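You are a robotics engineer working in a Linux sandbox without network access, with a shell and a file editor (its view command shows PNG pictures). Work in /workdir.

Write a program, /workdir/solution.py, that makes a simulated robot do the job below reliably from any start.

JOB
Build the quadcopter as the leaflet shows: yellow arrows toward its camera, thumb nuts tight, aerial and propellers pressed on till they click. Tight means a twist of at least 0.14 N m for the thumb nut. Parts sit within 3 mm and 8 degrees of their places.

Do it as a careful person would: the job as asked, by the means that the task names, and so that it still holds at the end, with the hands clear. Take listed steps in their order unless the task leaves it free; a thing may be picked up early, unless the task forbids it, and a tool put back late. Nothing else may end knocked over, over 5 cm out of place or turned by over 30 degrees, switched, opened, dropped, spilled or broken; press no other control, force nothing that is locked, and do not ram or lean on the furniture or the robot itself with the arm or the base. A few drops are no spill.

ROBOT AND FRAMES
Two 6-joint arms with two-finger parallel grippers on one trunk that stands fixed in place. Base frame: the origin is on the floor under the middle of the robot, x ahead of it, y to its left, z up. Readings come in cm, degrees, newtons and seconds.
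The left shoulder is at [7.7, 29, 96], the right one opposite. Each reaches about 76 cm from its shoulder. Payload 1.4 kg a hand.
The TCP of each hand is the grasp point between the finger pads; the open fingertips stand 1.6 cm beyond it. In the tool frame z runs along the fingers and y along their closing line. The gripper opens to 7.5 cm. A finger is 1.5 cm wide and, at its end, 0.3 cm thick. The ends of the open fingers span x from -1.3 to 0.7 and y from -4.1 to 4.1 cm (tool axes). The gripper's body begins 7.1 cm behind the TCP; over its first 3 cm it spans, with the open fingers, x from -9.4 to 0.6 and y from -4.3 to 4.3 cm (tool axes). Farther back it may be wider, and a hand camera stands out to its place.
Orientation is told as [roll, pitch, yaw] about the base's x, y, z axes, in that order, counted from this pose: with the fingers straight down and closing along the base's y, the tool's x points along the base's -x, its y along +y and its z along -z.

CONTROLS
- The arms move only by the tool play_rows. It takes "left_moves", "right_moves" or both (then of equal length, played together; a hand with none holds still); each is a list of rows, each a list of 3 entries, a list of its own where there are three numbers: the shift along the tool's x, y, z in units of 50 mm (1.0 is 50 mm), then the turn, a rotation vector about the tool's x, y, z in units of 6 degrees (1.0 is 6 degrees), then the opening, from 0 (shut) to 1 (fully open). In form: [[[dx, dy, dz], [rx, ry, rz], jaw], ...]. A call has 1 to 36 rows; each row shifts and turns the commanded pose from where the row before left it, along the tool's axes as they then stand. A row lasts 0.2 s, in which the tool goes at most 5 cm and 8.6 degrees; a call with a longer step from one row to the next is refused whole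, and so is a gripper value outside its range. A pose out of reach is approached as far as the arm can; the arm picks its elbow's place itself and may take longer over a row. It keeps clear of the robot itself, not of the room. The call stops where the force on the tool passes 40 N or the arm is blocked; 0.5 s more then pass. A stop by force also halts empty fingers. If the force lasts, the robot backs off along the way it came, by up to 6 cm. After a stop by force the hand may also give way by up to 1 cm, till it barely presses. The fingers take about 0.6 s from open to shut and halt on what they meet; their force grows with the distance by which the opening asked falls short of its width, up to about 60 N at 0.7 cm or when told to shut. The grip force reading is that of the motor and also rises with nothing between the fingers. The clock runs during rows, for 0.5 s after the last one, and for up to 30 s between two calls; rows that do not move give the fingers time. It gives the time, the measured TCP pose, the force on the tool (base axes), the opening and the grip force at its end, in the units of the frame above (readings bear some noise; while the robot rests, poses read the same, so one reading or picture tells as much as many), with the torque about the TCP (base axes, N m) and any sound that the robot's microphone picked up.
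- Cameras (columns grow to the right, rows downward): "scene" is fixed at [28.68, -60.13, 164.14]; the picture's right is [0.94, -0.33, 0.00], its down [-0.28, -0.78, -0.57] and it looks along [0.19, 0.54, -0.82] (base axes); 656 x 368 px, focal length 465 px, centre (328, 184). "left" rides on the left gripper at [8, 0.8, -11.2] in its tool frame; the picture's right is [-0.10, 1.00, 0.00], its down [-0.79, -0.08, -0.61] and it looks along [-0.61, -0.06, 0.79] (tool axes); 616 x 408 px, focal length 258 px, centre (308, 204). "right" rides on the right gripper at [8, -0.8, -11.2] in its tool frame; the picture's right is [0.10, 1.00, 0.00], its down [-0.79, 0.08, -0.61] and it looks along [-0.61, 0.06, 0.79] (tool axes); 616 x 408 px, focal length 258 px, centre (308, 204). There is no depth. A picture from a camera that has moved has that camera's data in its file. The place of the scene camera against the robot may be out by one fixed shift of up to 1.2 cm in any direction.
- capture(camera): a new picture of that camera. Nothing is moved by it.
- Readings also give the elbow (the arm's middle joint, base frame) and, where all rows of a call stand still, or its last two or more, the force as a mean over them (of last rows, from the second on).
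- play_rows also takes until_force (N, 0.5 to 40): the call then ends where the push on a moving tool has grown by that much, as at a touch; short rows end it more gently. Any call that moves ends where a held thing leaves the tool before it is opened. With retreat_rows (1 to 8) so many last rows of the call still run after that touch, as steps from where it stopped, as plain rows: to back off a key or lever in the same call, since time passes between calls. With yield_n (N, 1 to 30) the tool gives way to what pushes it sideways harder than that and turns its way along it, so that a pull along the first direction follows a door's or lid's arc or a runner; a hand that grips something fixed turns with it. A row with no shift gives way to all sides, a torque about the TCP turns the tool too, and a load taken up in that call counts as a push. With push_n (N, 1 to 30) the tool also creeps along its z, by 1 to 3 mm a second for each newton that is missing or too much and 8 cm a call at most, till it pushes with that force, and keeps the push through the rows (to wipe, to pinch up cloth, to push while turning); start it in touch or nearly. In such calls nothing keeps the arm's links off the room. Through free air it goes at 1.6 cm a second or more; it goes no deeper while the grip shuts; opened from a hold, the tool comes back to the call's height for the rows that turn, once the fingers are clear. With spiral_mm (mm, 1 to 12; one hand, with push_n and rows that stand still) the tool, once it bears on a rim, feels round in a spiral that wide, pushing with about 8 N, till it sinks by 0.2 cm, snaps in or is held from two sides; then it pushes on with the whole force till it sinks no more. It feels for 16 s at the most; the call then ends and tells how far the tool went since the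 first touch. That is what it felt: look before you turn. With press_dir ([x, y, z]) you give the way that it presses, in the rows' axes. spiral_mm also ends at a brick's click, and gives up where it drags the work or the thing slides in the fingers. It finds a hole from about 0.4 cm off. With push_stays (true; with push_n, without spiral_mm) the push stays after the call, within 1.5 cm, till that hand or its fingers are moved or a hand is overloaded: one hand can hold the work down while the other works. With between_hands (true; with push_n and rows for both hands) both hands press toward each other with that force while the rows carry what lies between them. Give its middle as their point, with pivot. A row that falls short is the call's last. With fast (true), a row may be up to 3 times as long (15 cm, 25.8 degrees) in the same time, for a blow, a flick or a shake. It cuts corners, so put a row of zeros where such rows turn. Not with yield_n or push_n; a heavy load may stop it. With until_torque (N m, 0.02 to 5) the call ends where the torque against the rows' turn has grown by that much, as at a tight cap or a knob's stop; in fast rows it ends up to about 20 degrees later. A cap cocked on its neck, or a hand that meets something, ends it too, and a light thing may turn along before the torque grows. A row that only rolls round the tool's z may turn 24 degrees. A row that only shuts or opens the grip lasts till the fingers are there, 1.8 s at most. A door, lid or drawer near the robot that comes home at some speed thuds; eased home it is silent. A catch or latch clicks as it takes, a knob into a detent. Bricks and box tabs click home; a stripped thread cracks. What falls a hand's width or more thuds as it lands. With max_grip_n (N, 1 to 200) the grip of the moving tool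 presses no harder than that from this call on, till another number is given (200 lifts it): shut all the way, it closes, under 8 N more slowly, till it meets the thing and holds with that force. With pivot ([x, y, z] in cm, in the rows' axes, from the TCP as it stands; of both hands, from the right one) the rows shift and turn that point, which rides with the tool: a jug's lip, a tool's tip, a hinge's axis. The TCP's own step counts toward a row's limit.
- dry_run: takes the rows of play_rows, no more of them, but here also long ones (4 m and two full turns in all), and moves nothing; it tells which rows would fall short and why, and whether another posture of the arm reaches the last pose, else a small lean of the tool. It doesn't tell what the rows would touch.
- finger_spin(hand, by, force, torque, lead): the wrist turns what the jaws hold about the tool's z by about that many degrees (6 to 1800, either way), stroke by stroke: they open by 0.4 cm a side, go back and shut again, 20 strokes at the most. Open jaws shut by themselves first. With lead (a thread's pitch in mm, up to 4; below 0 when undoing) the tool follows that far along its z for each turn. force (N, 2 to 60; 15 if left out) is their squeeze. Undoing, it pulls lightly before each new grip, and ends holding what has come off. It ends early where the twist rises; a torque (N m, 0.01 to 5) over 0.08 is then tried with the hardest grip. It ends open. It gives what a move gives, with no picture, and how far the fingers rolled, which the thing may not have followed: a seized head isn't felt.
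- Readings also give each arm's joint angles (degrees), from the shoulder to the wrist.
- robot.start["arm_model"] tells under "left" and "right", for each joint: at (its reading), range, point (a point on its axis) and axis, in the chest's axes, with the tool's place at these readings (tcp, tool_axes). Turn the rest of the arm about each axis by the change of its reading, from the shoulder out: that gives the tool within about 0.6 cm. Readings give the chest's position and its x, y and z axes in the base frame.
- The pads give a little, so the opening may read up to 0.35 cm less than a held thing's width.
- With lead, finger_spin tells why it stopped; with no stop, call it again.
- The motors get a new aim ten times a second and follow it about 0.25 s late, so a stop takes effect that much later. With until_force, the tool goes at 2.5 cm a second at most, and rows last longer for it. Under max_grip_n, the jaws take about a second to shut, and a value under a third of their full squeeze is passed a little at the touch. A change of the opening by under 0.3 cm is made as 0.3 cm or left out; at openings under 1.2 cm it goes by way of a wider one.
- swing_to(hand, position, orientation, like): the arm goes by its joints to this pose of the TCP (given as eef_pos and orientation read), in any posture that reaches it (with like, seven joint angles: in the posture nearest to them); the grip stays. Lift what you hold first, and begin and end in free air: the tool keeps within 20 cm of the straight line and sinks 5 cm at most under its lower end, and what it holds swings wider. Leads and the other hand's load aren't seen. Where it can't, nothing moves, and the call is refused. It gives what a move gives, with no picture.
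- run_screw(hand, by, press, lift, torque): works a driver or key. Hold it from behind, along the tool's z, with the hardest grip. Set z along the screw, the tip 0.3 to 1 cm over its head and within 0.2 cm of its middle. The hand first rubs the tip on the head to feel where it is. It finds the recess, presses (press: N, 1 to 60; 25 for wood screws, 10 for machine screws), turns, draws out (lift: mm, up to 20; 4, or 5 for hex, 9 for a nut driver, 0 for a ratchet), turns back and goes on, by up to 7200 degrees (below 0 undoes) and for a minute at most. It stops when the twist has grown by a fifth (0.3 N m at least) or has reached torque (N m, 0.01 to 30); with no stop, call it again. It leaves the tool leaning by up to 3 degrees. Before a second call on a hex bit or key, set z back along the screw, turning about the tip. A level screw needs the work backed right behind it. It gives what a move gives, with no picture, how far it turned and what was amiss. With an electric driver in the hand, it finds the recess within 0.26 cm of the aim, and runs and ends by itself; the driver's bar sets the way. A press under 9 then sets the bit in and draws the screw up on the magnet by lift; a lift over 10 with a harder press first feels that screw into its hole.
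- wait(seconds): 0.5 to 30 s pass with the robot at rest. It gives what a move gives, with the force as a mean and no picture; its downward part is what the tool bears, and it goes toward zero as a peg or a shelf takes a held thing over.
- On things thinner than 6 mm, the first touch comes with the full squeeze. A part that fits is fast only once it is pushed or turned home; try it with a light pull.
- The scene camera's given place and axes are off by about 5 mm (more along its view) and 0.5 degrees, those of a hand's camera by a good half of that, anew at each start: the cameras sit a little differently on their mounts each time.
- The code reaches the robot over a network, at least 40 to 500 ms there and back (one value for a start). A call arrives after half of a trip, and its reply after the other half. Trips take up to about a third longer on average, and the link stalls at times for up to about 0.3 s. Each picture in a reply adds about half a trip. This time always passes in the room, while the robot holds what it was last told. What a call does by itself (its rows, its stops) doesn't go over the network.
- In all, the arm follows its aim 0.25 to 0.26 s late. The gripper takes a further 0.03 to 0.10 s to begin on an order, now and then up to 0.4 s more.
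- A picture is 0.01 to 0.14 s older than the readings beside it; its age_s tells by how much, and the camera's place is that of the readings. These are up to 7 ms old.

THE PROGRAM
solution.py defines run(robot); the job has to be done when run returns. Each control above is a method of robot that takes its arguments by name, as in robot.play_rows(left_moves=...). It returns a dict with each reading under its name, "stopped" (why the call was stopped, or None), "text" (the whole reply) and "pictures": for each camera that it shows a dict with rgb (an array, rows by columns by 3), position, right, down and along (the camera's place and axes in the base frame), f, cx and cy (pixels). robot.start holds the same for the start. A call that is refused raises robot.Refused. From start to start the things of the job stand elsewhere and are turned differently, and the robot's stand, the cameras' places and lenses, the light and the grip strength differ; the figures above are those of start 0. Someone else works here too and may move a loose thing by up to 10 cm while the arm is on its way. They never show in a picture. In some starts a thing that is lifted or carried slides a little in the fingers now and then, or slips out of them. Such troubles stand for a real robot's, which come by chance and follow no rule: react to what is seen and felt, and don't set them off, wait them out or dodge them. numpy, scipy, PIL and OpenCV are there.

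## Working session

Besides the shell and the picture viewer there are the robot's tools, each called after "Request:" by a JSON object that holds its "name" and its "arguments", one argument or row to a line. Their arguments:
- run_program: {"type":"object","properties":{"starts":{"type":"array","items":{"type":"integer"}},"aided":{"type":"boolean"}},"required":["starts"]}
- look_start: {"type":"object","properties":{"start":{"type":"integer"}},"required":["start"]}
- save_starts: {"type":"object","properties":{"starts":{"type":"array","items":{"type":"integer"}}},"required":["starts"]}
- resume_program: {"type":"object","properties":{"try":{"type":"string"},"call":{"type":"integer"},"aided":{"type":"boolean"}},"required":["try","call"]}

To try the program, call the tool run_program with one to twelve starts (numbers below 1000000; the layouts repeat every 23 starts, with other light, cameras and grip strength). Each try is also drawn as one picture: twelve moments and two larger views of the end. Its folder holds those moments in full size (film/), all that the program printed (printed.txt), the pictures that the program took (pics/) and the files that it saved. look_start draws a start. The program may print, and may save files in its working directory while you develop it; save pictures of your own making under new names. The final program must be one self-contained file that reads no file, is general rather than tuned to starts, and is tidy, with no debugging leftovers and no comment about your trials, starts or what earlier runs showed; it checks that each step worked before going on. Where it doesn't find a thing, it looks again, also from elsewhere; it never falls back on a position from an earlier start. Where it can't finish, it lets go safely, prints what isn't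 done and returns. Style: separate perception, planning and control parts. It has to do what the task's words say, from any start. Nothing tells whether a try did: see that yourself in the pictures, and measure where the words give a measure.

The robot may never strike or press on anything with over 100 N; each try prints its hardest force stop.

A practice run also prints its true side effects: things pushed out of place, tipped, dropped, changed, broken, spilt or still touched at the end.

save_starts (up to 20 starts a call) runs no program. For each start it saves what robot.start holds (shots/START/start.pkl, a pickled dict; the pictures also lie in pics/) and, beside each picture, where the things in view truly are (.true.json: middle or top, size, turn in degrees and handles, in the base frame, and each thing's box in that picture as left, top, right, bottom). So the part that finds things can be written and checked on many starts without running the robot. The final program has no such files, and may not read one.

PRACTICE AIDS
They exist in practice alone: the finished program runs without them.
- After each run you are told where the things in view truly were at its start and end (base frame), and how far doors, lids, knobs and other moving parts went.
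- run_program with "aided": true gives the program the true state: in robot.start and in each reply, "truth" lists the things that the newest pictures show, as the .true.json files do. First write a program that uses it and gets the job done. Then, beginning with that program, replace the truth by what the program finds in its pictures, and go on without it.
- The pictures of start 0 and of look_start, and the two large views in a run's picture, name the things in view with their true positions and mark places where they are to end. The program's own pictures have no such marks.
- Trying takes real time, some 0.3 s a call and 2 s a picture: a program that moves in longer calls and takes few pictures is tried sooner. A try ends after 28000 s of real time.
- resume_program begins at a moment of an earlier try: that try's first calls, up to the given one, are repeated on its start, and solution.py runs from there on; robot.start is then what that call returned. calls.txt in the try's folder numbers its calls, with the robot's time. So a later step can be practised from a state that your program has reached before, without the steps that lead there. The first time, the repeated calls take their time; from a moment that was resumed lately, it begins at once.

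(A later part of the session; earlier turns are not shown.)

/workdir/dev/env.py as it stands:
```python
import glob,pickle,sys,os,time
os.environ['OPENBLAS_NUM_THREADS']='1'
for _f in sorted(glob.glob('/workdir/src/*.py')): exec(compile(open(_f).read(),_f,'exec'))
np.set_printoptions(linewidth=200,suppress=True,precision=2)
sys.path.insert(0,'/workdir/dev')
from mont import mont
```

View /workdir/runs/014_start1/film.png

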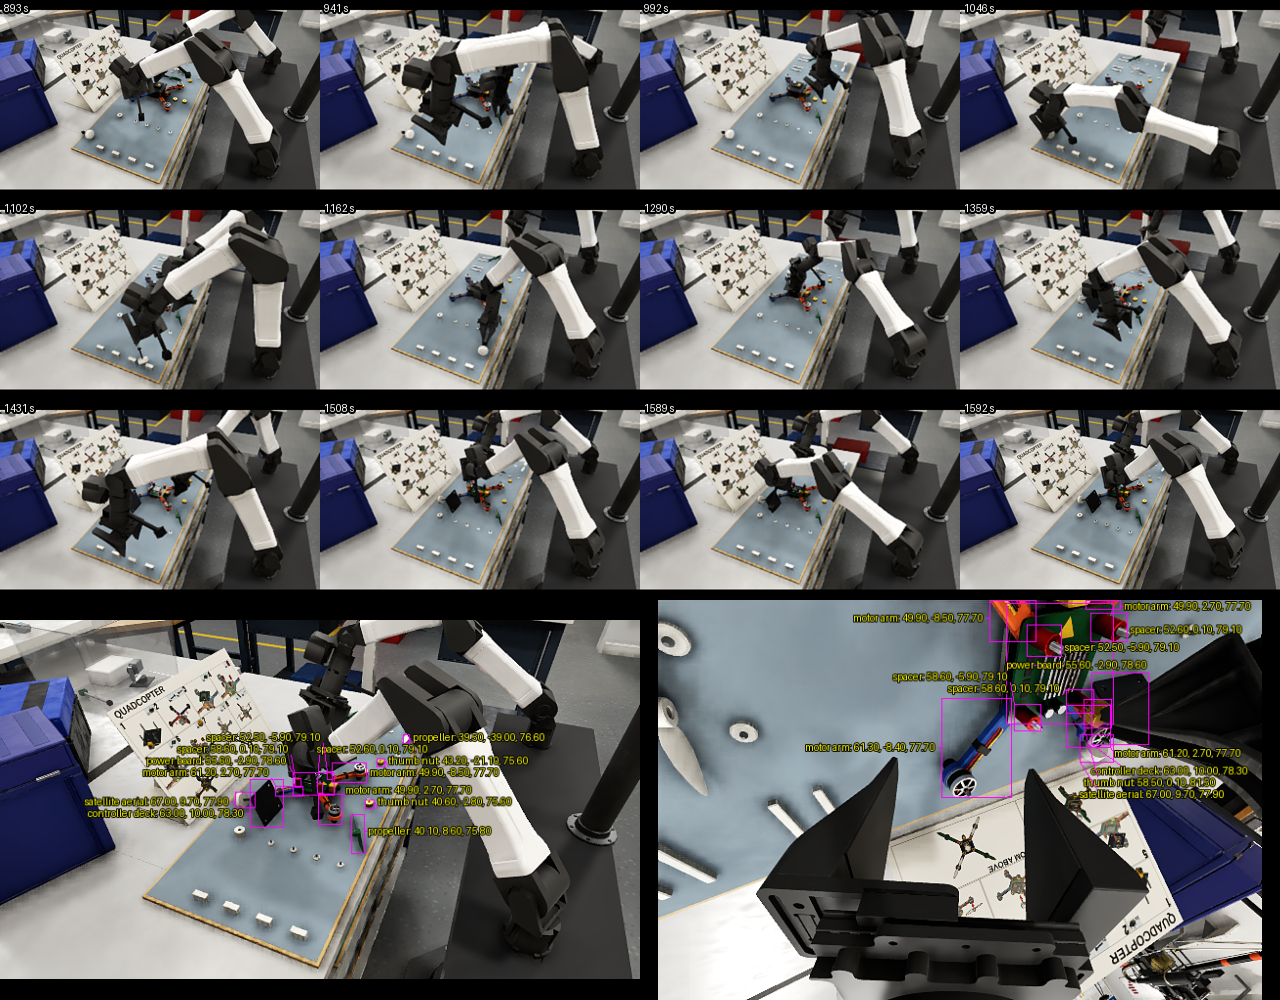

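```bash
cd /workdir && cat src/70_control.py && cat src/20_parts.py
```

```text
# ==================================================================================== control: arms

class Dropped(Exception):
    """The part that a hand held has left its fingers."""


def twist_between(a, b):
    """The shift and the rotation vector from pose a to pose b, in the base frame."""
    return np.r_[b[:3, 3] - a[:3, 3], rotvec(b[:3, :3] @ a[:3, :3].T)]


def twisted(at, twist):
    return pose(Rotation.from_rotvec(twist[3:]).as_matrix() @ at[:3, :3], at[:3, 3] + twist[:3])


class Hand:
    """One arm: its newest readings, what it was last told, and the part that it holds.

    Each joint stays behind its command by its friction, in the sense of its last turn, and by its sag.
    """
    FRICTION = rad([0.06, 0.42, 0.1, 0.1, 0.12, 0.09])

    def __init__(self, start, side):
        self.side, self.chain, self.opening, self.stance = side, Chain(start, side), FULL_OPENING, None
        self.take(start)
        self.command, self.sag = self.stance.read, np.zeros(6)
        self.held = self.grip = self.held_width = None

    @property
    def tool(self):
        return self.stance.tool

    @property
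    def part_pose(self):
        return self.tool @ self.held.pose

    def take(self, reply):
        side, fix = self.side, self.stance.fix if self.stance else np.eye(4)
        self.stance = Stance(self.chain, read_pose(reply, side), read_joints(reply, side), reply[side + "_width"], fix)
        self.force, self.moment = np.array(reply[side + "_ft_force"]), np.array(reply[side + "_moment"])

    def hold_belief(self, spread):
        """That the held part lies flat and midway between the pads, and may have slid so far along them."""
        slid = self.held.pose @ self.grip
        mean = nudge(offset(np.eye(4), slid) * [1, 0, 1, 0, 1, 0]) @ inverse(self.grip)
        return self.held.belief((spread, 0.05, spread), (1.2, 15 * spread, 1.2), mean)

    def commands_for(self, route):
        """The poses to tell the arm so that its tool truly follows the route."""
        return self.chain.command_for(route @ inverse(self.stance.fix))

    def led(self, route, forces=0.0, aslant=False):
        """The commands for a route that make up for sag and friction, and press the held part down with these forces."""
        commands = self.commands_for(route)
        joints, sense, senses = self.chain.solve(commands)[0], np.zeros(6), []
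        for step in np.diff(joints, axis=0, prepend=[self.chain.solve(self.stance.read)[0]]):
            sense = np.clip(sense + step / (0.2 * self.FRICTION), -1, 1)
            senses.append(sense)
        ahead = joints + self.sag + np.array(senses) * self.FRICTION
        if self.held:
            ahead += np.reshape(forces, (-1, 1)) * self.chain.lead(joints, self.held.pose[:3, 3], aslant)
        return self.chain.forward(ahead)[0] @ inverse(self.chain.forward(joints)[0]) @ commands

    def twist_about(self, point):
        """The torque in N m on the hand about the upright axis through a point."""
        return (self.moment + np.cross(self.tool[:3, 3] - point, self.force) / 100)[2]

    def learn(self, before, commands):
        """Takes in how far the joints have come to rest from where a free move should have left them."""
        expected = self.chain.solve(before)[0]
        for joints in self.chain.solve(np.array(commands))[0] - self.sag:
            expected = np.clip(expected, joints - self.FRICTION, joints + self.FRICTION)
        self.sag += 0.75 * np.clip(expected - self.chain.solve(self.stance.read)[0], -rad(1.5), rad(1.5))


class Rig:
    """Sends rows to both hands, takes pictures and keeps the readings."""
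    ROWS = 36

    def __init__(self, robot):
        self.robot, self.heard = robot, ""
        self.hands = [Hand(robot.start, side) for side in SIDES]

    def hand(self, side):
        return self.hands[SIDES.index(side)]

    def other(self, hand):
        return self.hands[hand is self.hands[0]]

    def play(self, moves, free=False, **options):
        """Plays lists of (commanded pose, opening) for one hand or both; tells why it was stopped, if it was."""
        before = {hand: hand.stance.read for hand in moves}
        rows = {hand.side: self._rows(hand, steps) for hand, steps in moves.items()}
        count = max(map(len, rows.values()))
        for own in rows.values():
            own += [[[0, 0, 0], [0, 0, 0], own[-1][2]]] * (count - len(own))
        size = math.ceil(count / math.ceil(count / self.ROWS))
        for first in range(0, count, size):
            reply = self.robot.play_rows(**{side + "_moves": own[first:first + size] for side, own in rows.items()}, **options)
            self._take(reply, moves)
            if reply["stopped"]:
                return reply["stopped"]
        for hand, steps in moves.items() if free else []:
            hand.learn(before[hand], [command for command, _ in steps])
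        return None

    def _take(self, reply, moving):
        self.heard += str(reply.get("heard", ""))
        for hand in self.hands:
            hand.take(reply)
            if hand in moving and reply["stopped"]:
                hand.command = hand.stance.read
        for hand in self.hands:
            if hand.held and ("left the tool" in str(reply["stopped"]) or hand.stance.width < 0.3 * hand.held_width):
                raise Dropped(hand)

    @staticmethod
    def _rows(hand, steps):
        rows = []
        for target, opening in steps:
            way = offset(hand.command, target)
            for command in blend(hand.command, target, max(1, math.ceil(max(norm(way[:3]) / 4.9, norm(way[3:]) / rad(8.5))))):
                step = offset(hand.command, command)
                rows.append([(step[:3] / 5).tolist(), (step[3:] / rad(6)).tolist(), float(min(opening / FULL_OPENING, 1))])
                hand.command, hand.opening = command, opening
        return rows

    def follow(self, routes):
        """Moves hands along routes through free air; each ends with its opening."""
        moves = {}
        for hand, (route, opening) in routes.items():
            hand.stance.fix = np.eye(4)
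            commands = hand.commands_for(route)
            moves[hand] = [(command, hand.opening if k < 2 else opening) for k, command in enumerate([*commands, commands[-1]])]
        return self.play(moves, free=True)

    def trace(self, hand, route, opening=None, free=False, **options):
        """Leads a hand along a short route, a pose a row; given an opening, the fingers go there first."""
        first = [] if opening is None else [(hand.command, opening)]
        opening = hand.opening if opening is None else opening
        return self.play({hand: first + [(command, opening) for command in hand.led(np.array(route))]}, free, **options)

    def glide(self, hand, target, speed=0.8, free=True):
        """Moves a hand straight to a near target, by up to so many cm a row and easing out."""
        way = twist_between(hand.tool, target)
        count = math.ceil(max(norm(way[:3]), 12 * norm(way[3:])) / speed + 1.2)
        shares = 1 - (1 - np.arange(1, count + 1) / count) ** 1.6
        return self.trace(hand, [twisted(hand.tool, share * way) for share in shares], free=free)

    def settle(self, hand, target, level=0.06, height=0.12, tries=4):
        """Glides to a target till the readings put the TCP that near to it; tells whether they do."""
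        for attempt in range(tries + 1):
            miss = twist_between(hand.tool, target)
            if norm(miss[:2]) < level and abs(miss[2]) < height and norm(miss[3:]) < rad(0.6):
                return True
            if attempt == tries or self.glide(hand, target):
                return False

    def press(self, hand, poses, forces, aslant=False):
        """Takes the held part through these poses while it presses down with these forces."""
        return self.play({hand: [(command, 0) for command in hand.led(np.array(poses) @ inverse(hand.held.pose), forces, aslant)]})

    def shut(self, hand):
        self.play({hand: [(hand.command, 0)] * 4}, max_grip_n=200)

    def open(self, hand, opening):
        self.play({hand: [(hand.command, opening)]})

    def look(self, *hands):
        stances = {hand.side: hand.stance for hand in self.hands}
        return [View(self.robot.capture(camera=hand.side)["pictures"][hand.side], hand.side, stances) for hand in hands]


# =========================================================================================== parts

# Each material's colour relative to the mat's: hue and its spread, range of saturation, range of lightness.
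COLOURS = {"mat": (0, 0, (0, 0), (0.55, 1.25)), "white": (27, 10, (0.09, 0.16), (0.55, 1.8)),
           "dark": (5, 20, (0.04, 0.11), (0, 0.7)), "red": (0, 5, (0.6, 2), (0.08, 0.85)),
           "orange": (20, 5, (0.7, 1.6), (0.2, 1.25)), "yellow": (52, 9, (0.4, 1.2), (0.2, 1.5)),
           "green": (143, 12, (0.25, 0.9), (0.08, 0.8)), "blue": (223, 8, (0.4, 1.2), (0.12, 1.1)),
           "wood": (33, 4, (0.28, 0.48), (0.6, 1.4))}
MATERIALS = [*COLOURS, "mixed"]
MAT, WHITE, DARK, YELLOW, WOOD, MIXED = map(MATERIALS.index, ("mat", "white", "dark", "yellow", "wood", "mixed"))
MAT_TOP, TABLE_TOP = 75.0, 74.4
CORNERS = [(1, 1), (1, -1), (-1, -1), (-1, 1)]

PLATE_TOP, POST_PITCH, POST_TOP = 1.6, 3.0, 4.6
ARM_THICK, BOARD_THICK, SPACER_TALL, NUT_TALL, THREAD_PITCH = 1.0, 0.3, 2.2, 1.2, 0.08
MOTOR_OUT, BELL_TOP, SHAFT_SEAT, SHAFT_TOP = 8.82, 2.38, 2.88, 3.7
SOCKET_BACK, SOCKET_SEAT, SOCKET_TOP = 1.2, 1.9, 2.9
BLADE_PITCH = {"green propeller": -0.31, "white propeller": 0.31}


def hole(height, at=(0, 0), material="dark"):
    """The mouth of a bore, as a spot on the face that it opens in."""
    return rod(0.3, (height - 0.01, height + 0.01), material, at=at, sides=10)


def board_solids(material):
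    outline = [(a * x, b * y) for a, b in CORNERS for x, y in ((4.11, 3.82), (3.82, 4.11))]
    holes = [hole(BOARD_THICK, (a * POST_PITCH, b * POST_PITCH), "mixed") for a, b in CORNERS]
    return [prism(outline, (0, BOARD_THICK), material)] + holes


def arrow(tail, tip, half_width, height):
    return prism([(tail, -half_width), (tail, half_width), (tip, 0)], (height - 0.01, height + 0.01), "yellow")


def mat_solids():
    """The mat on its wooden board. Origin: the middle of its top."""
    return [box((-19, 19), (-44, 44), (-0.6, -0.05), "wood"), box((-18.47, 18.47), (-43.48, 43.48), (-0.05, 0), "mat")]


def tray_holders():
    """The holders that are fixed on the mat, as shapes and their places on it."""
    pin = Shape([rod(0.72, (0, 0.5), "white", sides=12), rod(0.2, (0.5, 1.4), "mixed", sides=6)])
    rest = Shape([box((-1.5, 1.5), (-0.6, 0.6), (0, PLATE_TOP), "white")])
    rail = Shape([box((-3.5, 3.5), (-0.4, 0.4), (0, 0.8), "white")])
    cup = Shape([rod(1.3, (0, 1.5), "white", sides=16), hole(1.5)])
    holders = [(cup, shift(10, 21.5))]
    for k in range(4):
        holders += [(rest, shift(7.5 - 7 * k, 40)), (pin, shift(2 - 5.5 * k, 21.5))]
        holders += [(pin, shift(1.5 - 5.5 * k, y)) for y in (-23.5, -36)]
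    return holders + [(rail, shift(11.5, y + side)) for y in (-23.5, -36) for side in (-1.8, 1.8)]


def base_solids():
    """Origin: the middle of the plate's top; x points to the camera."""
    solids = [box((-4.1, 4.1), (-4.1, 4.1), (-0.2, 0), "dark"), box((-3.9, 4.5), (-2.27, 2.27), (-1.6, -0.2), "mixed"),
              box((4.48, 6.31), (-0.95, 0.95), (0.15, 1.97), "yellow"),
              rod(0.6, (6.31, 7.16), "dark", sides=12).placed(shift(z=1.15) @ turn(Y, np.pi / 2))]
    for a, b in CORNERS:
        post = (a * POST_PITCH, b * POST_PITCH)
        solids += [rod(0.24, (0, 3.2), "dark", at=post, sides=8),
                   lathe([(0.24, 3.2), (0.24, POST_TOP - 0.1), (0.17, POST_TOP)], "mixed", at=post, sides=8),
                   lathe([(0.19, 0), (0.19, 0.65), (0.1, 0.9)], "mixed", at=(a * 1.55, b * 1.55), sides=8)]
    return solids


def arm_solids(colour):
    """Origin: the lower mouth of the hole for the post; x points to the motor."""
    motor = (MOTOR_OUT, 0)
    return [box((-2.92, 1.12), (-0.81, 0.81), (0, ARM_THICK), colour), box((1.12, MOTOR_OUT), (-0.78, 0.78), (0, 0.85), colour),
            box((2.2, 7.5), (-0.34, 0.34), (0.85, 1.1), "mixed"), box((4.43, 5.21), (-0.81, 0.81), (-0.05, 1.13), "dark"),
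            rod(1.59, (0, 0.78), colour, at=motor), rod(1.36, (0.78, BELL_TOP), "mixed", at=motor),
            rod(0.25, (BELL_TOP, SHAFT_TOP), "mixed", at=motor, sides=8),
            lathe([(0.7, -1.6), (0.85, 0)], "dark", at=motor, sides=12),
            hole(ARM_THICK, material="mixed"), hole(ARM_THICK, (-2.06, 0), "mixed")]


def power_board_solids():
    """Origin: the middle of the underside; x points along the arrow."""
    capacitors = [rod(0.45, (BOARD_THICK, 1.71), "dark", "white", at=(-3.07, y), sides=12) for y in (-0.7, 0.7)]
    heat_sink = box((-1.68, 1.68), (-1.61, 1.61), (BOARD_THICK, 1.49), "mixed")
    return board_solids("green") + capacitors + [heat_sink, arrow(2.65, 3.92, 0.78, BOARD_THICK)]


def deck_solids():
    """Origin: the middle of the underside; x points along the arrow."""
    block = Solid([(a * (2.5 - inset), b * (1.5 - inset), z) for a, b in CORNERS
                   for inset, z in ((0, BOARD_THICK), (0, 1.54), (0.2, 1.74))], "dark")
    socket = rod(0.76, (1.74, SOCKET_TOP), "mixed", "white", at=(-SOCKET_BACK, 0), sides=16)
    return board_solids("dark") + [block, socket, hole(SOCKET_TOP, (-SOCKET_BACK, 0)), arrow(0.78, 2.29, 1.07, 1.74)]


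def ring_solids(radius, height, material):
    """Origin: the middle of the underside."""
    return [rod(radius, (0, height), material), hole(0), hole(height)]


def aerial_solids():
    """Origin: the tip of the pin; z points to the head."""
    return [lathe([(0.15, 0), (0.27, 0.2), (0.27, 1.08)], "mixed", sides=8), rod(0.62, (1.08, 1.8), "dark", sides=12),
            rod(0.3, (1.8, 5.29), "dark", sides=8), lathe([(1.9, 5.29), (1.9, 6.37), (1.52, 6.78)], "white")]


def propeller_solids(colour, pitch):
    """Origin: the mouth of the bore; x runs along the blades."""
    a = np.arange(14) * 2 * np.pi / 14
    rim = np.c_[3.2 * np.cos(a), 0.85 * np.sin(a), 0 * a]
    blade = Solid(np.vstack([rim, [(1.6 * u, 0, 0.11 * v) for u, v in CORNERS]]), colour)
    blade = blade.placed(shift(3.13, 0, 0.54) @ turn(X, pitch))
    hub = lathe([(0.785, 0), (0.785, 1.25), (0.65, 1.78), (0.38, 2.06)], colour, sides=12)
    return [hub, hole(0), blade, blade.placed(turn(Z, np.pi))]


def finger_solids(side):
    """In the tool's axes, with the jaws shut. Each section is (z, least x, inner y, outer y)."""
    sections = [(1.55, -0.55, 0, 0.22), (-0.9, -2.4, 0, 0.6), (-5.2, -6.6, 0.35, 2.33), (-6.9, -8, 0.45, 2.3)]
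    rings = [[(x, side * y, z) for x in (least, 0.6) for y in (inner, outer)] for z, least, inner, outer in sections]
    return [Solid(a + b, "dark") for a, b in zip(rings, rings[1:])]


FINGERS = [Shape(finger_solids(side)) for side in (1, -1)]
PALM = Shape([box((-9.4, 0.6), (-4.3, 4.3), (-9, -7.1), "dark"), box((-8.5, 0.6), (-3.9, 3.9), (-7.1, -6), "dark"),
              rod(3, (-15, -9), "dark", at=(-4.4, 0), sides=8)])


def laid(shape, at):
    """This pose, shifted so that the shape's middle is over the origin and its lowest point at the mat's height."""
    return moved(at, [*-apply(at, shape.middle)[:2], MAT_TOP - apply(at, shape.corners)[:, 2].min()])


def settled(shape, at, weight_at):
    """The pose into which a shape tips when it is let go on the mat at this one."""
    planes, down = ConvexHull(shape.corners).equations, -at[2, :3]
    for _ in range(8):
        down = planes[np.argmax(planes[:, :3] @ down / -(planes[:, :3] @ weight_at + planes[:, 3])), :3]
    return laid(shape, tipped(at, down))


class Kind:
    """One sort of part: its shape, its telling colour, and the ways in which it may lie.

    Its symmetries are the turns that leave it as it is; round parts may also spin about their z.
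    A part that clicks home is first tried with a push of so many newtons.
    """

    def __init__(self, name, solids, colour, count, downs, weight_at=None, symmetries=(), is_round=False, rests_on_mat=1, push=0):
        self.name, self.shape, self.colour, self.count = name, Shape(solids), MATERIALS.index(colour), count
        self.weight_at = self.shape.middle if weight_at is None else np.array(weight_at, float)
        self.rests = [settled(self.shape, tipped(np.eye(4), down), self.weight_at) for down in downs]
        self.symmetries, self.is_round = np.array([np.eye(4), *symmetries]), is_round
        self.rests_on_mat, self.push = rests_on_mat, push

    def gap(self, a, b):
        """How far apart the middles of two poses are, and the least turn between them in degrees."""
        twins = a @ self.symmetries
        turns = angle_between(twins[:, :3, 2], b[:3, 2]) if self.is_round else norm(rotvec(inverse(twins) @ b), axis=1)
        return norm(apply(a, self.shape.middle) - apply(b, self.shape.middle)), np.degrees(turns.min())

    def alike(self, a, b, distance, degrees):
        if norm(a[:3, 3] - b[:3, 3]) > distance + 2 * self.shape.radius:
            return False
        apart, turned = self.gap(a, b)
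        return apart < distance and turned < degrees


def ring_kind(name, radius, height, colour):
    flip = turn(X, np.pi, (0, 0, height / 2))
    return Kind(name, ring_solids(radius, height, colour), colour, 4, [-Z, X], symmetries=[flip], is_round=True)


MAT_SHAPE, HOLDERS = Shape(mat_solids(), spacing=1.0), tray_holders()
BASE = Kind("base plate", base_solids(), "dark", 1, [-Z])
ORANGE_ARM, BLUE_ARM = (Kind(colour + " motor arm", arm_solids(colour), colour, 2, [-Z, Y, -Y, Z], (6.3, 0, 0.8), rests_on_mat=3)
                        for colour in ("orange", "blue"))
POWER_BOARD = Kind("power board", power_board_solids(), "green", 1, [-Z, Z], (0, 0, 0.4))
DECK = Kind("controller deck", deck_solids(), "dark", 1, [-Z, Z], (0, 0, 0.5))
SPACER = ring_kind("spacer", 0.635, SPACER_TALL, "red")
NUT = ring_kind("thumb nut", 1.05, NUT_TALL, "yellow")
AERIAL = Kind("aerial", aerial_solids(), "dark", 1, [X, Z], (0, 0, 4.8), is_round=True, push=15)
GREEN_PROPELLER, WHITE_PROPELLER = PROPELLERS = [
    Kind(name, propeller_solids(name.split()[0], pitch), name.split()[0], 2, [-Z, Y], (0, 0, 0.7), [turn(Z, np.pi)],
         rests_on_mat=2, push=23) for name, pitch in BLADE_PITCH.items()]
LOOSE_KINDS = [POWER_BOARD, ORANGE_ARM, BLUE_ARM, DECK, GREEN_PROPELLER, NUT, SPACER, AERIAL, WHITE_PROPELLER]
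for _kind in (ORANGE_ARM, BLUE_ARM):
    _kind.rests.append(shift(-ORANGE_ARM.shape.middle[0], 0, MAT_TOP + PLATE_TOP))


class Slot:
    """A part's place in the drone, in the axes of the part that bears it, and how far it slides on to get there."""

    def __init__(self, name, kind, host, at, entry):
        self.name, self.kind, self.host, self.pose, self.entry, self.part = name, kind, host, at, entry, None

    @property
    def goal(self):
        return (self.host.part.pose if self.host.part else self.host.goal) @ self.pose

    def holds(self, at):
        """Whether a part at this pose sits in the slot; a nut may still have to be turned down."""
        miss = inverse(self.goal) @ at
        if self.kind.is_round or self.kind.push:
            miss = min(miss @ self.kind.symmetries, key=lambda twin: -twin[2, 2])
            turned = angle_between(miss[:3, 2], Z)
        else:
            turned = norm(rotvec(miss))
        return norm(miss[:2, 3]) < 0.25 and -0.25 < miss[2, 3] < (self.entry if self.kind is NUT else 0.25) and turned < rad(6)


class Seat:
    """A slot with the spin that its part is given; it follows what the pictures show of the part that bears it."""

    def __init__(self, slot, spin):
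        self.slot, self.spin = slot, spin

    @property
    def pose(self):
        return self.slot.goal @ self.spin

    def raised(self, height):
        return self.pose @ shift(z=height)

    def height_of(self, at):
        return at[2, 3] - self.pose[2, 3]


def leaflet_steps(base):
    """The slots of each step of the leaflet, in its order, for the base plate that the pictures show."""
    plate = Slot(BASE.name, BASE, None, None, 0)
    plate.part = base
    corners = ["front left", "front right", "rear right", "rear left"]
    posts = [shift(a * POST_PITCH, b * POST_PITCH) @ turn(Z, math.atan2(b, a)) for a, b in CORNERS]
    levels = np.cumsum([0.1, ARM_THICK, BOARD_THICK, SPACER_TALL, BOARD_THICK])

    def on_posts(kinds, level):
        return [Slot(f"{corner} {kind.name}", kind, plate, post @ shift(z=level), POST_TOP - level)
                for corner, kind, post in zip(corners, kinds, posts)]

    def board(kind, level):
        return Slot(kind.name, kind, plate, shift(z=level), POST_TOP - level)

    arms, deck = on_posts([ORANGE_ARM] * 2 + [BLUE_ARM] * 2, levels[0]), board(DECK, levels[3])
    aerial = Slot(AERIAL.name, AERIAL, deck, shift(-SOCKET_BACK, 0, SOCKET_SEAT), SOCKET_TOP - SOCKET_SEAT)
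    propellers = [Slot(f"{corner} {kind.name}", kind, arm, shift(MOTOR_OUT, 0, SHAFT_SEAT), SHAFT_TOP - SHAFT_SEAT)
                  for corner, kind, arm in zip(corners, PROPELLERS * 2, arms)]
    return [arms, [board(POWER_BOARD, levels[1])], on_posts([SPACER] * 4, levels[2]), [deck],
            on_posts([NUT] * 4, levels[4]), [aerial], propellers]
```

```bash
cd /workdir && cat dev/show.py && sed -n 1,60p runs/014_start1/calls.txt | cut -c1-200 | tail -5; grep -n "" runs/014_start1/calls.txt | sed -n 520,530p | cut -c1-220
```

```text
# show.py folder call[:kind|:all][:half size px] ...   overlays from snaps.pkl -> /tmp/m.png
exec(open('/workdir/dev/env.py').read());exec(open('/workdir/dev/data.py').read())
import types
def snap_view(r,S,c):
    s=S[c];st={k:types.SimpleNamespace(tool=t,lens=l,width=w,side=k) for k,(t,l,w) in s['stances'].items()}
    v=View(r.load(c)['pictures'][s['side']],s['side'],st);v.mat_colour=s['mat']
    B=[Body(MAT_SHAPE if n=='mat' else HOLDERS[n][0] if isinstance(n,int) else KINDS[n].shape,p,cr,KINDS.get(n)) for n,p,cr in s['bodies']]
    return v,B,[B[i] for i in s['free']]
if __name__=='__main__':
    folder=glob.glob(f'/workdir/runs/{sys.argv[1].split("_")[0]}_start{sys.argv[1].split("_")[1]}')[0];r=Replay(folder);S=pickle.load(open(folder+'/snaps.pkl','rb'));ims=[]
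    for a in sys.argv[2:]:
        c,*o=a.split(':');c=int(c)
        if c not in S:
            d=r.load(c)['pictures'];im=cv2.resize(next(iter(d.values()))['rgb'][...,::-1],(500,331))
        else:
            v,B,F=snap_view(r,S,c);st=Stage(v,B);show=[b for b in B if b.kind and norm(apply(b.seen_at(v),b.shape.middle)-apply(F[0].seen_at(v),F[0].shape.middle))<14]
            box=None
            if len(o)>0 and o[0]:
                p=np.array([float(x) for x in o[0].split(',')]);box=(*v.project(apply(F[0].seen_at(v),p[:3]))[0],p[3]*v.focal/v.project(apply(F[0].seen_at(v),p[:3]))[1])
            im=overlay(v,B,F[:1]+[b for b in show if b is not F[0]],500,pad=1.3,box=box,draw='raw' not in o)
        cv2.putText(im,str(c),(3,14),0,.5,(0,255,255),1);ims.append(im)
    mont(ims,min(3,len(ims)))
56 122.9 s play_rows
57 123.3 s capture
58 125.3 s play_rows
59 125.7 s capture
60 127.2 s play_rows
520:520 892.6 s capture
521:521 893.2 s capture
522:522 902.8 s play_rows
523:523 903.2 s capture
524:524 905.2 s play_rows
525:525 905.6 s capture
526:526 907.1 s play_rows
527:527 908.8 s play_rows
528:528 910.2 s play_rows
529:529 912.1 s play_rows
530:530 913.8 s play_rows
```

```bash
cd /workdir && python3 dev/show.py 014_1 2 4 11 32 34 42 2>&1 | tail -3
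```

```text
(no output)
```

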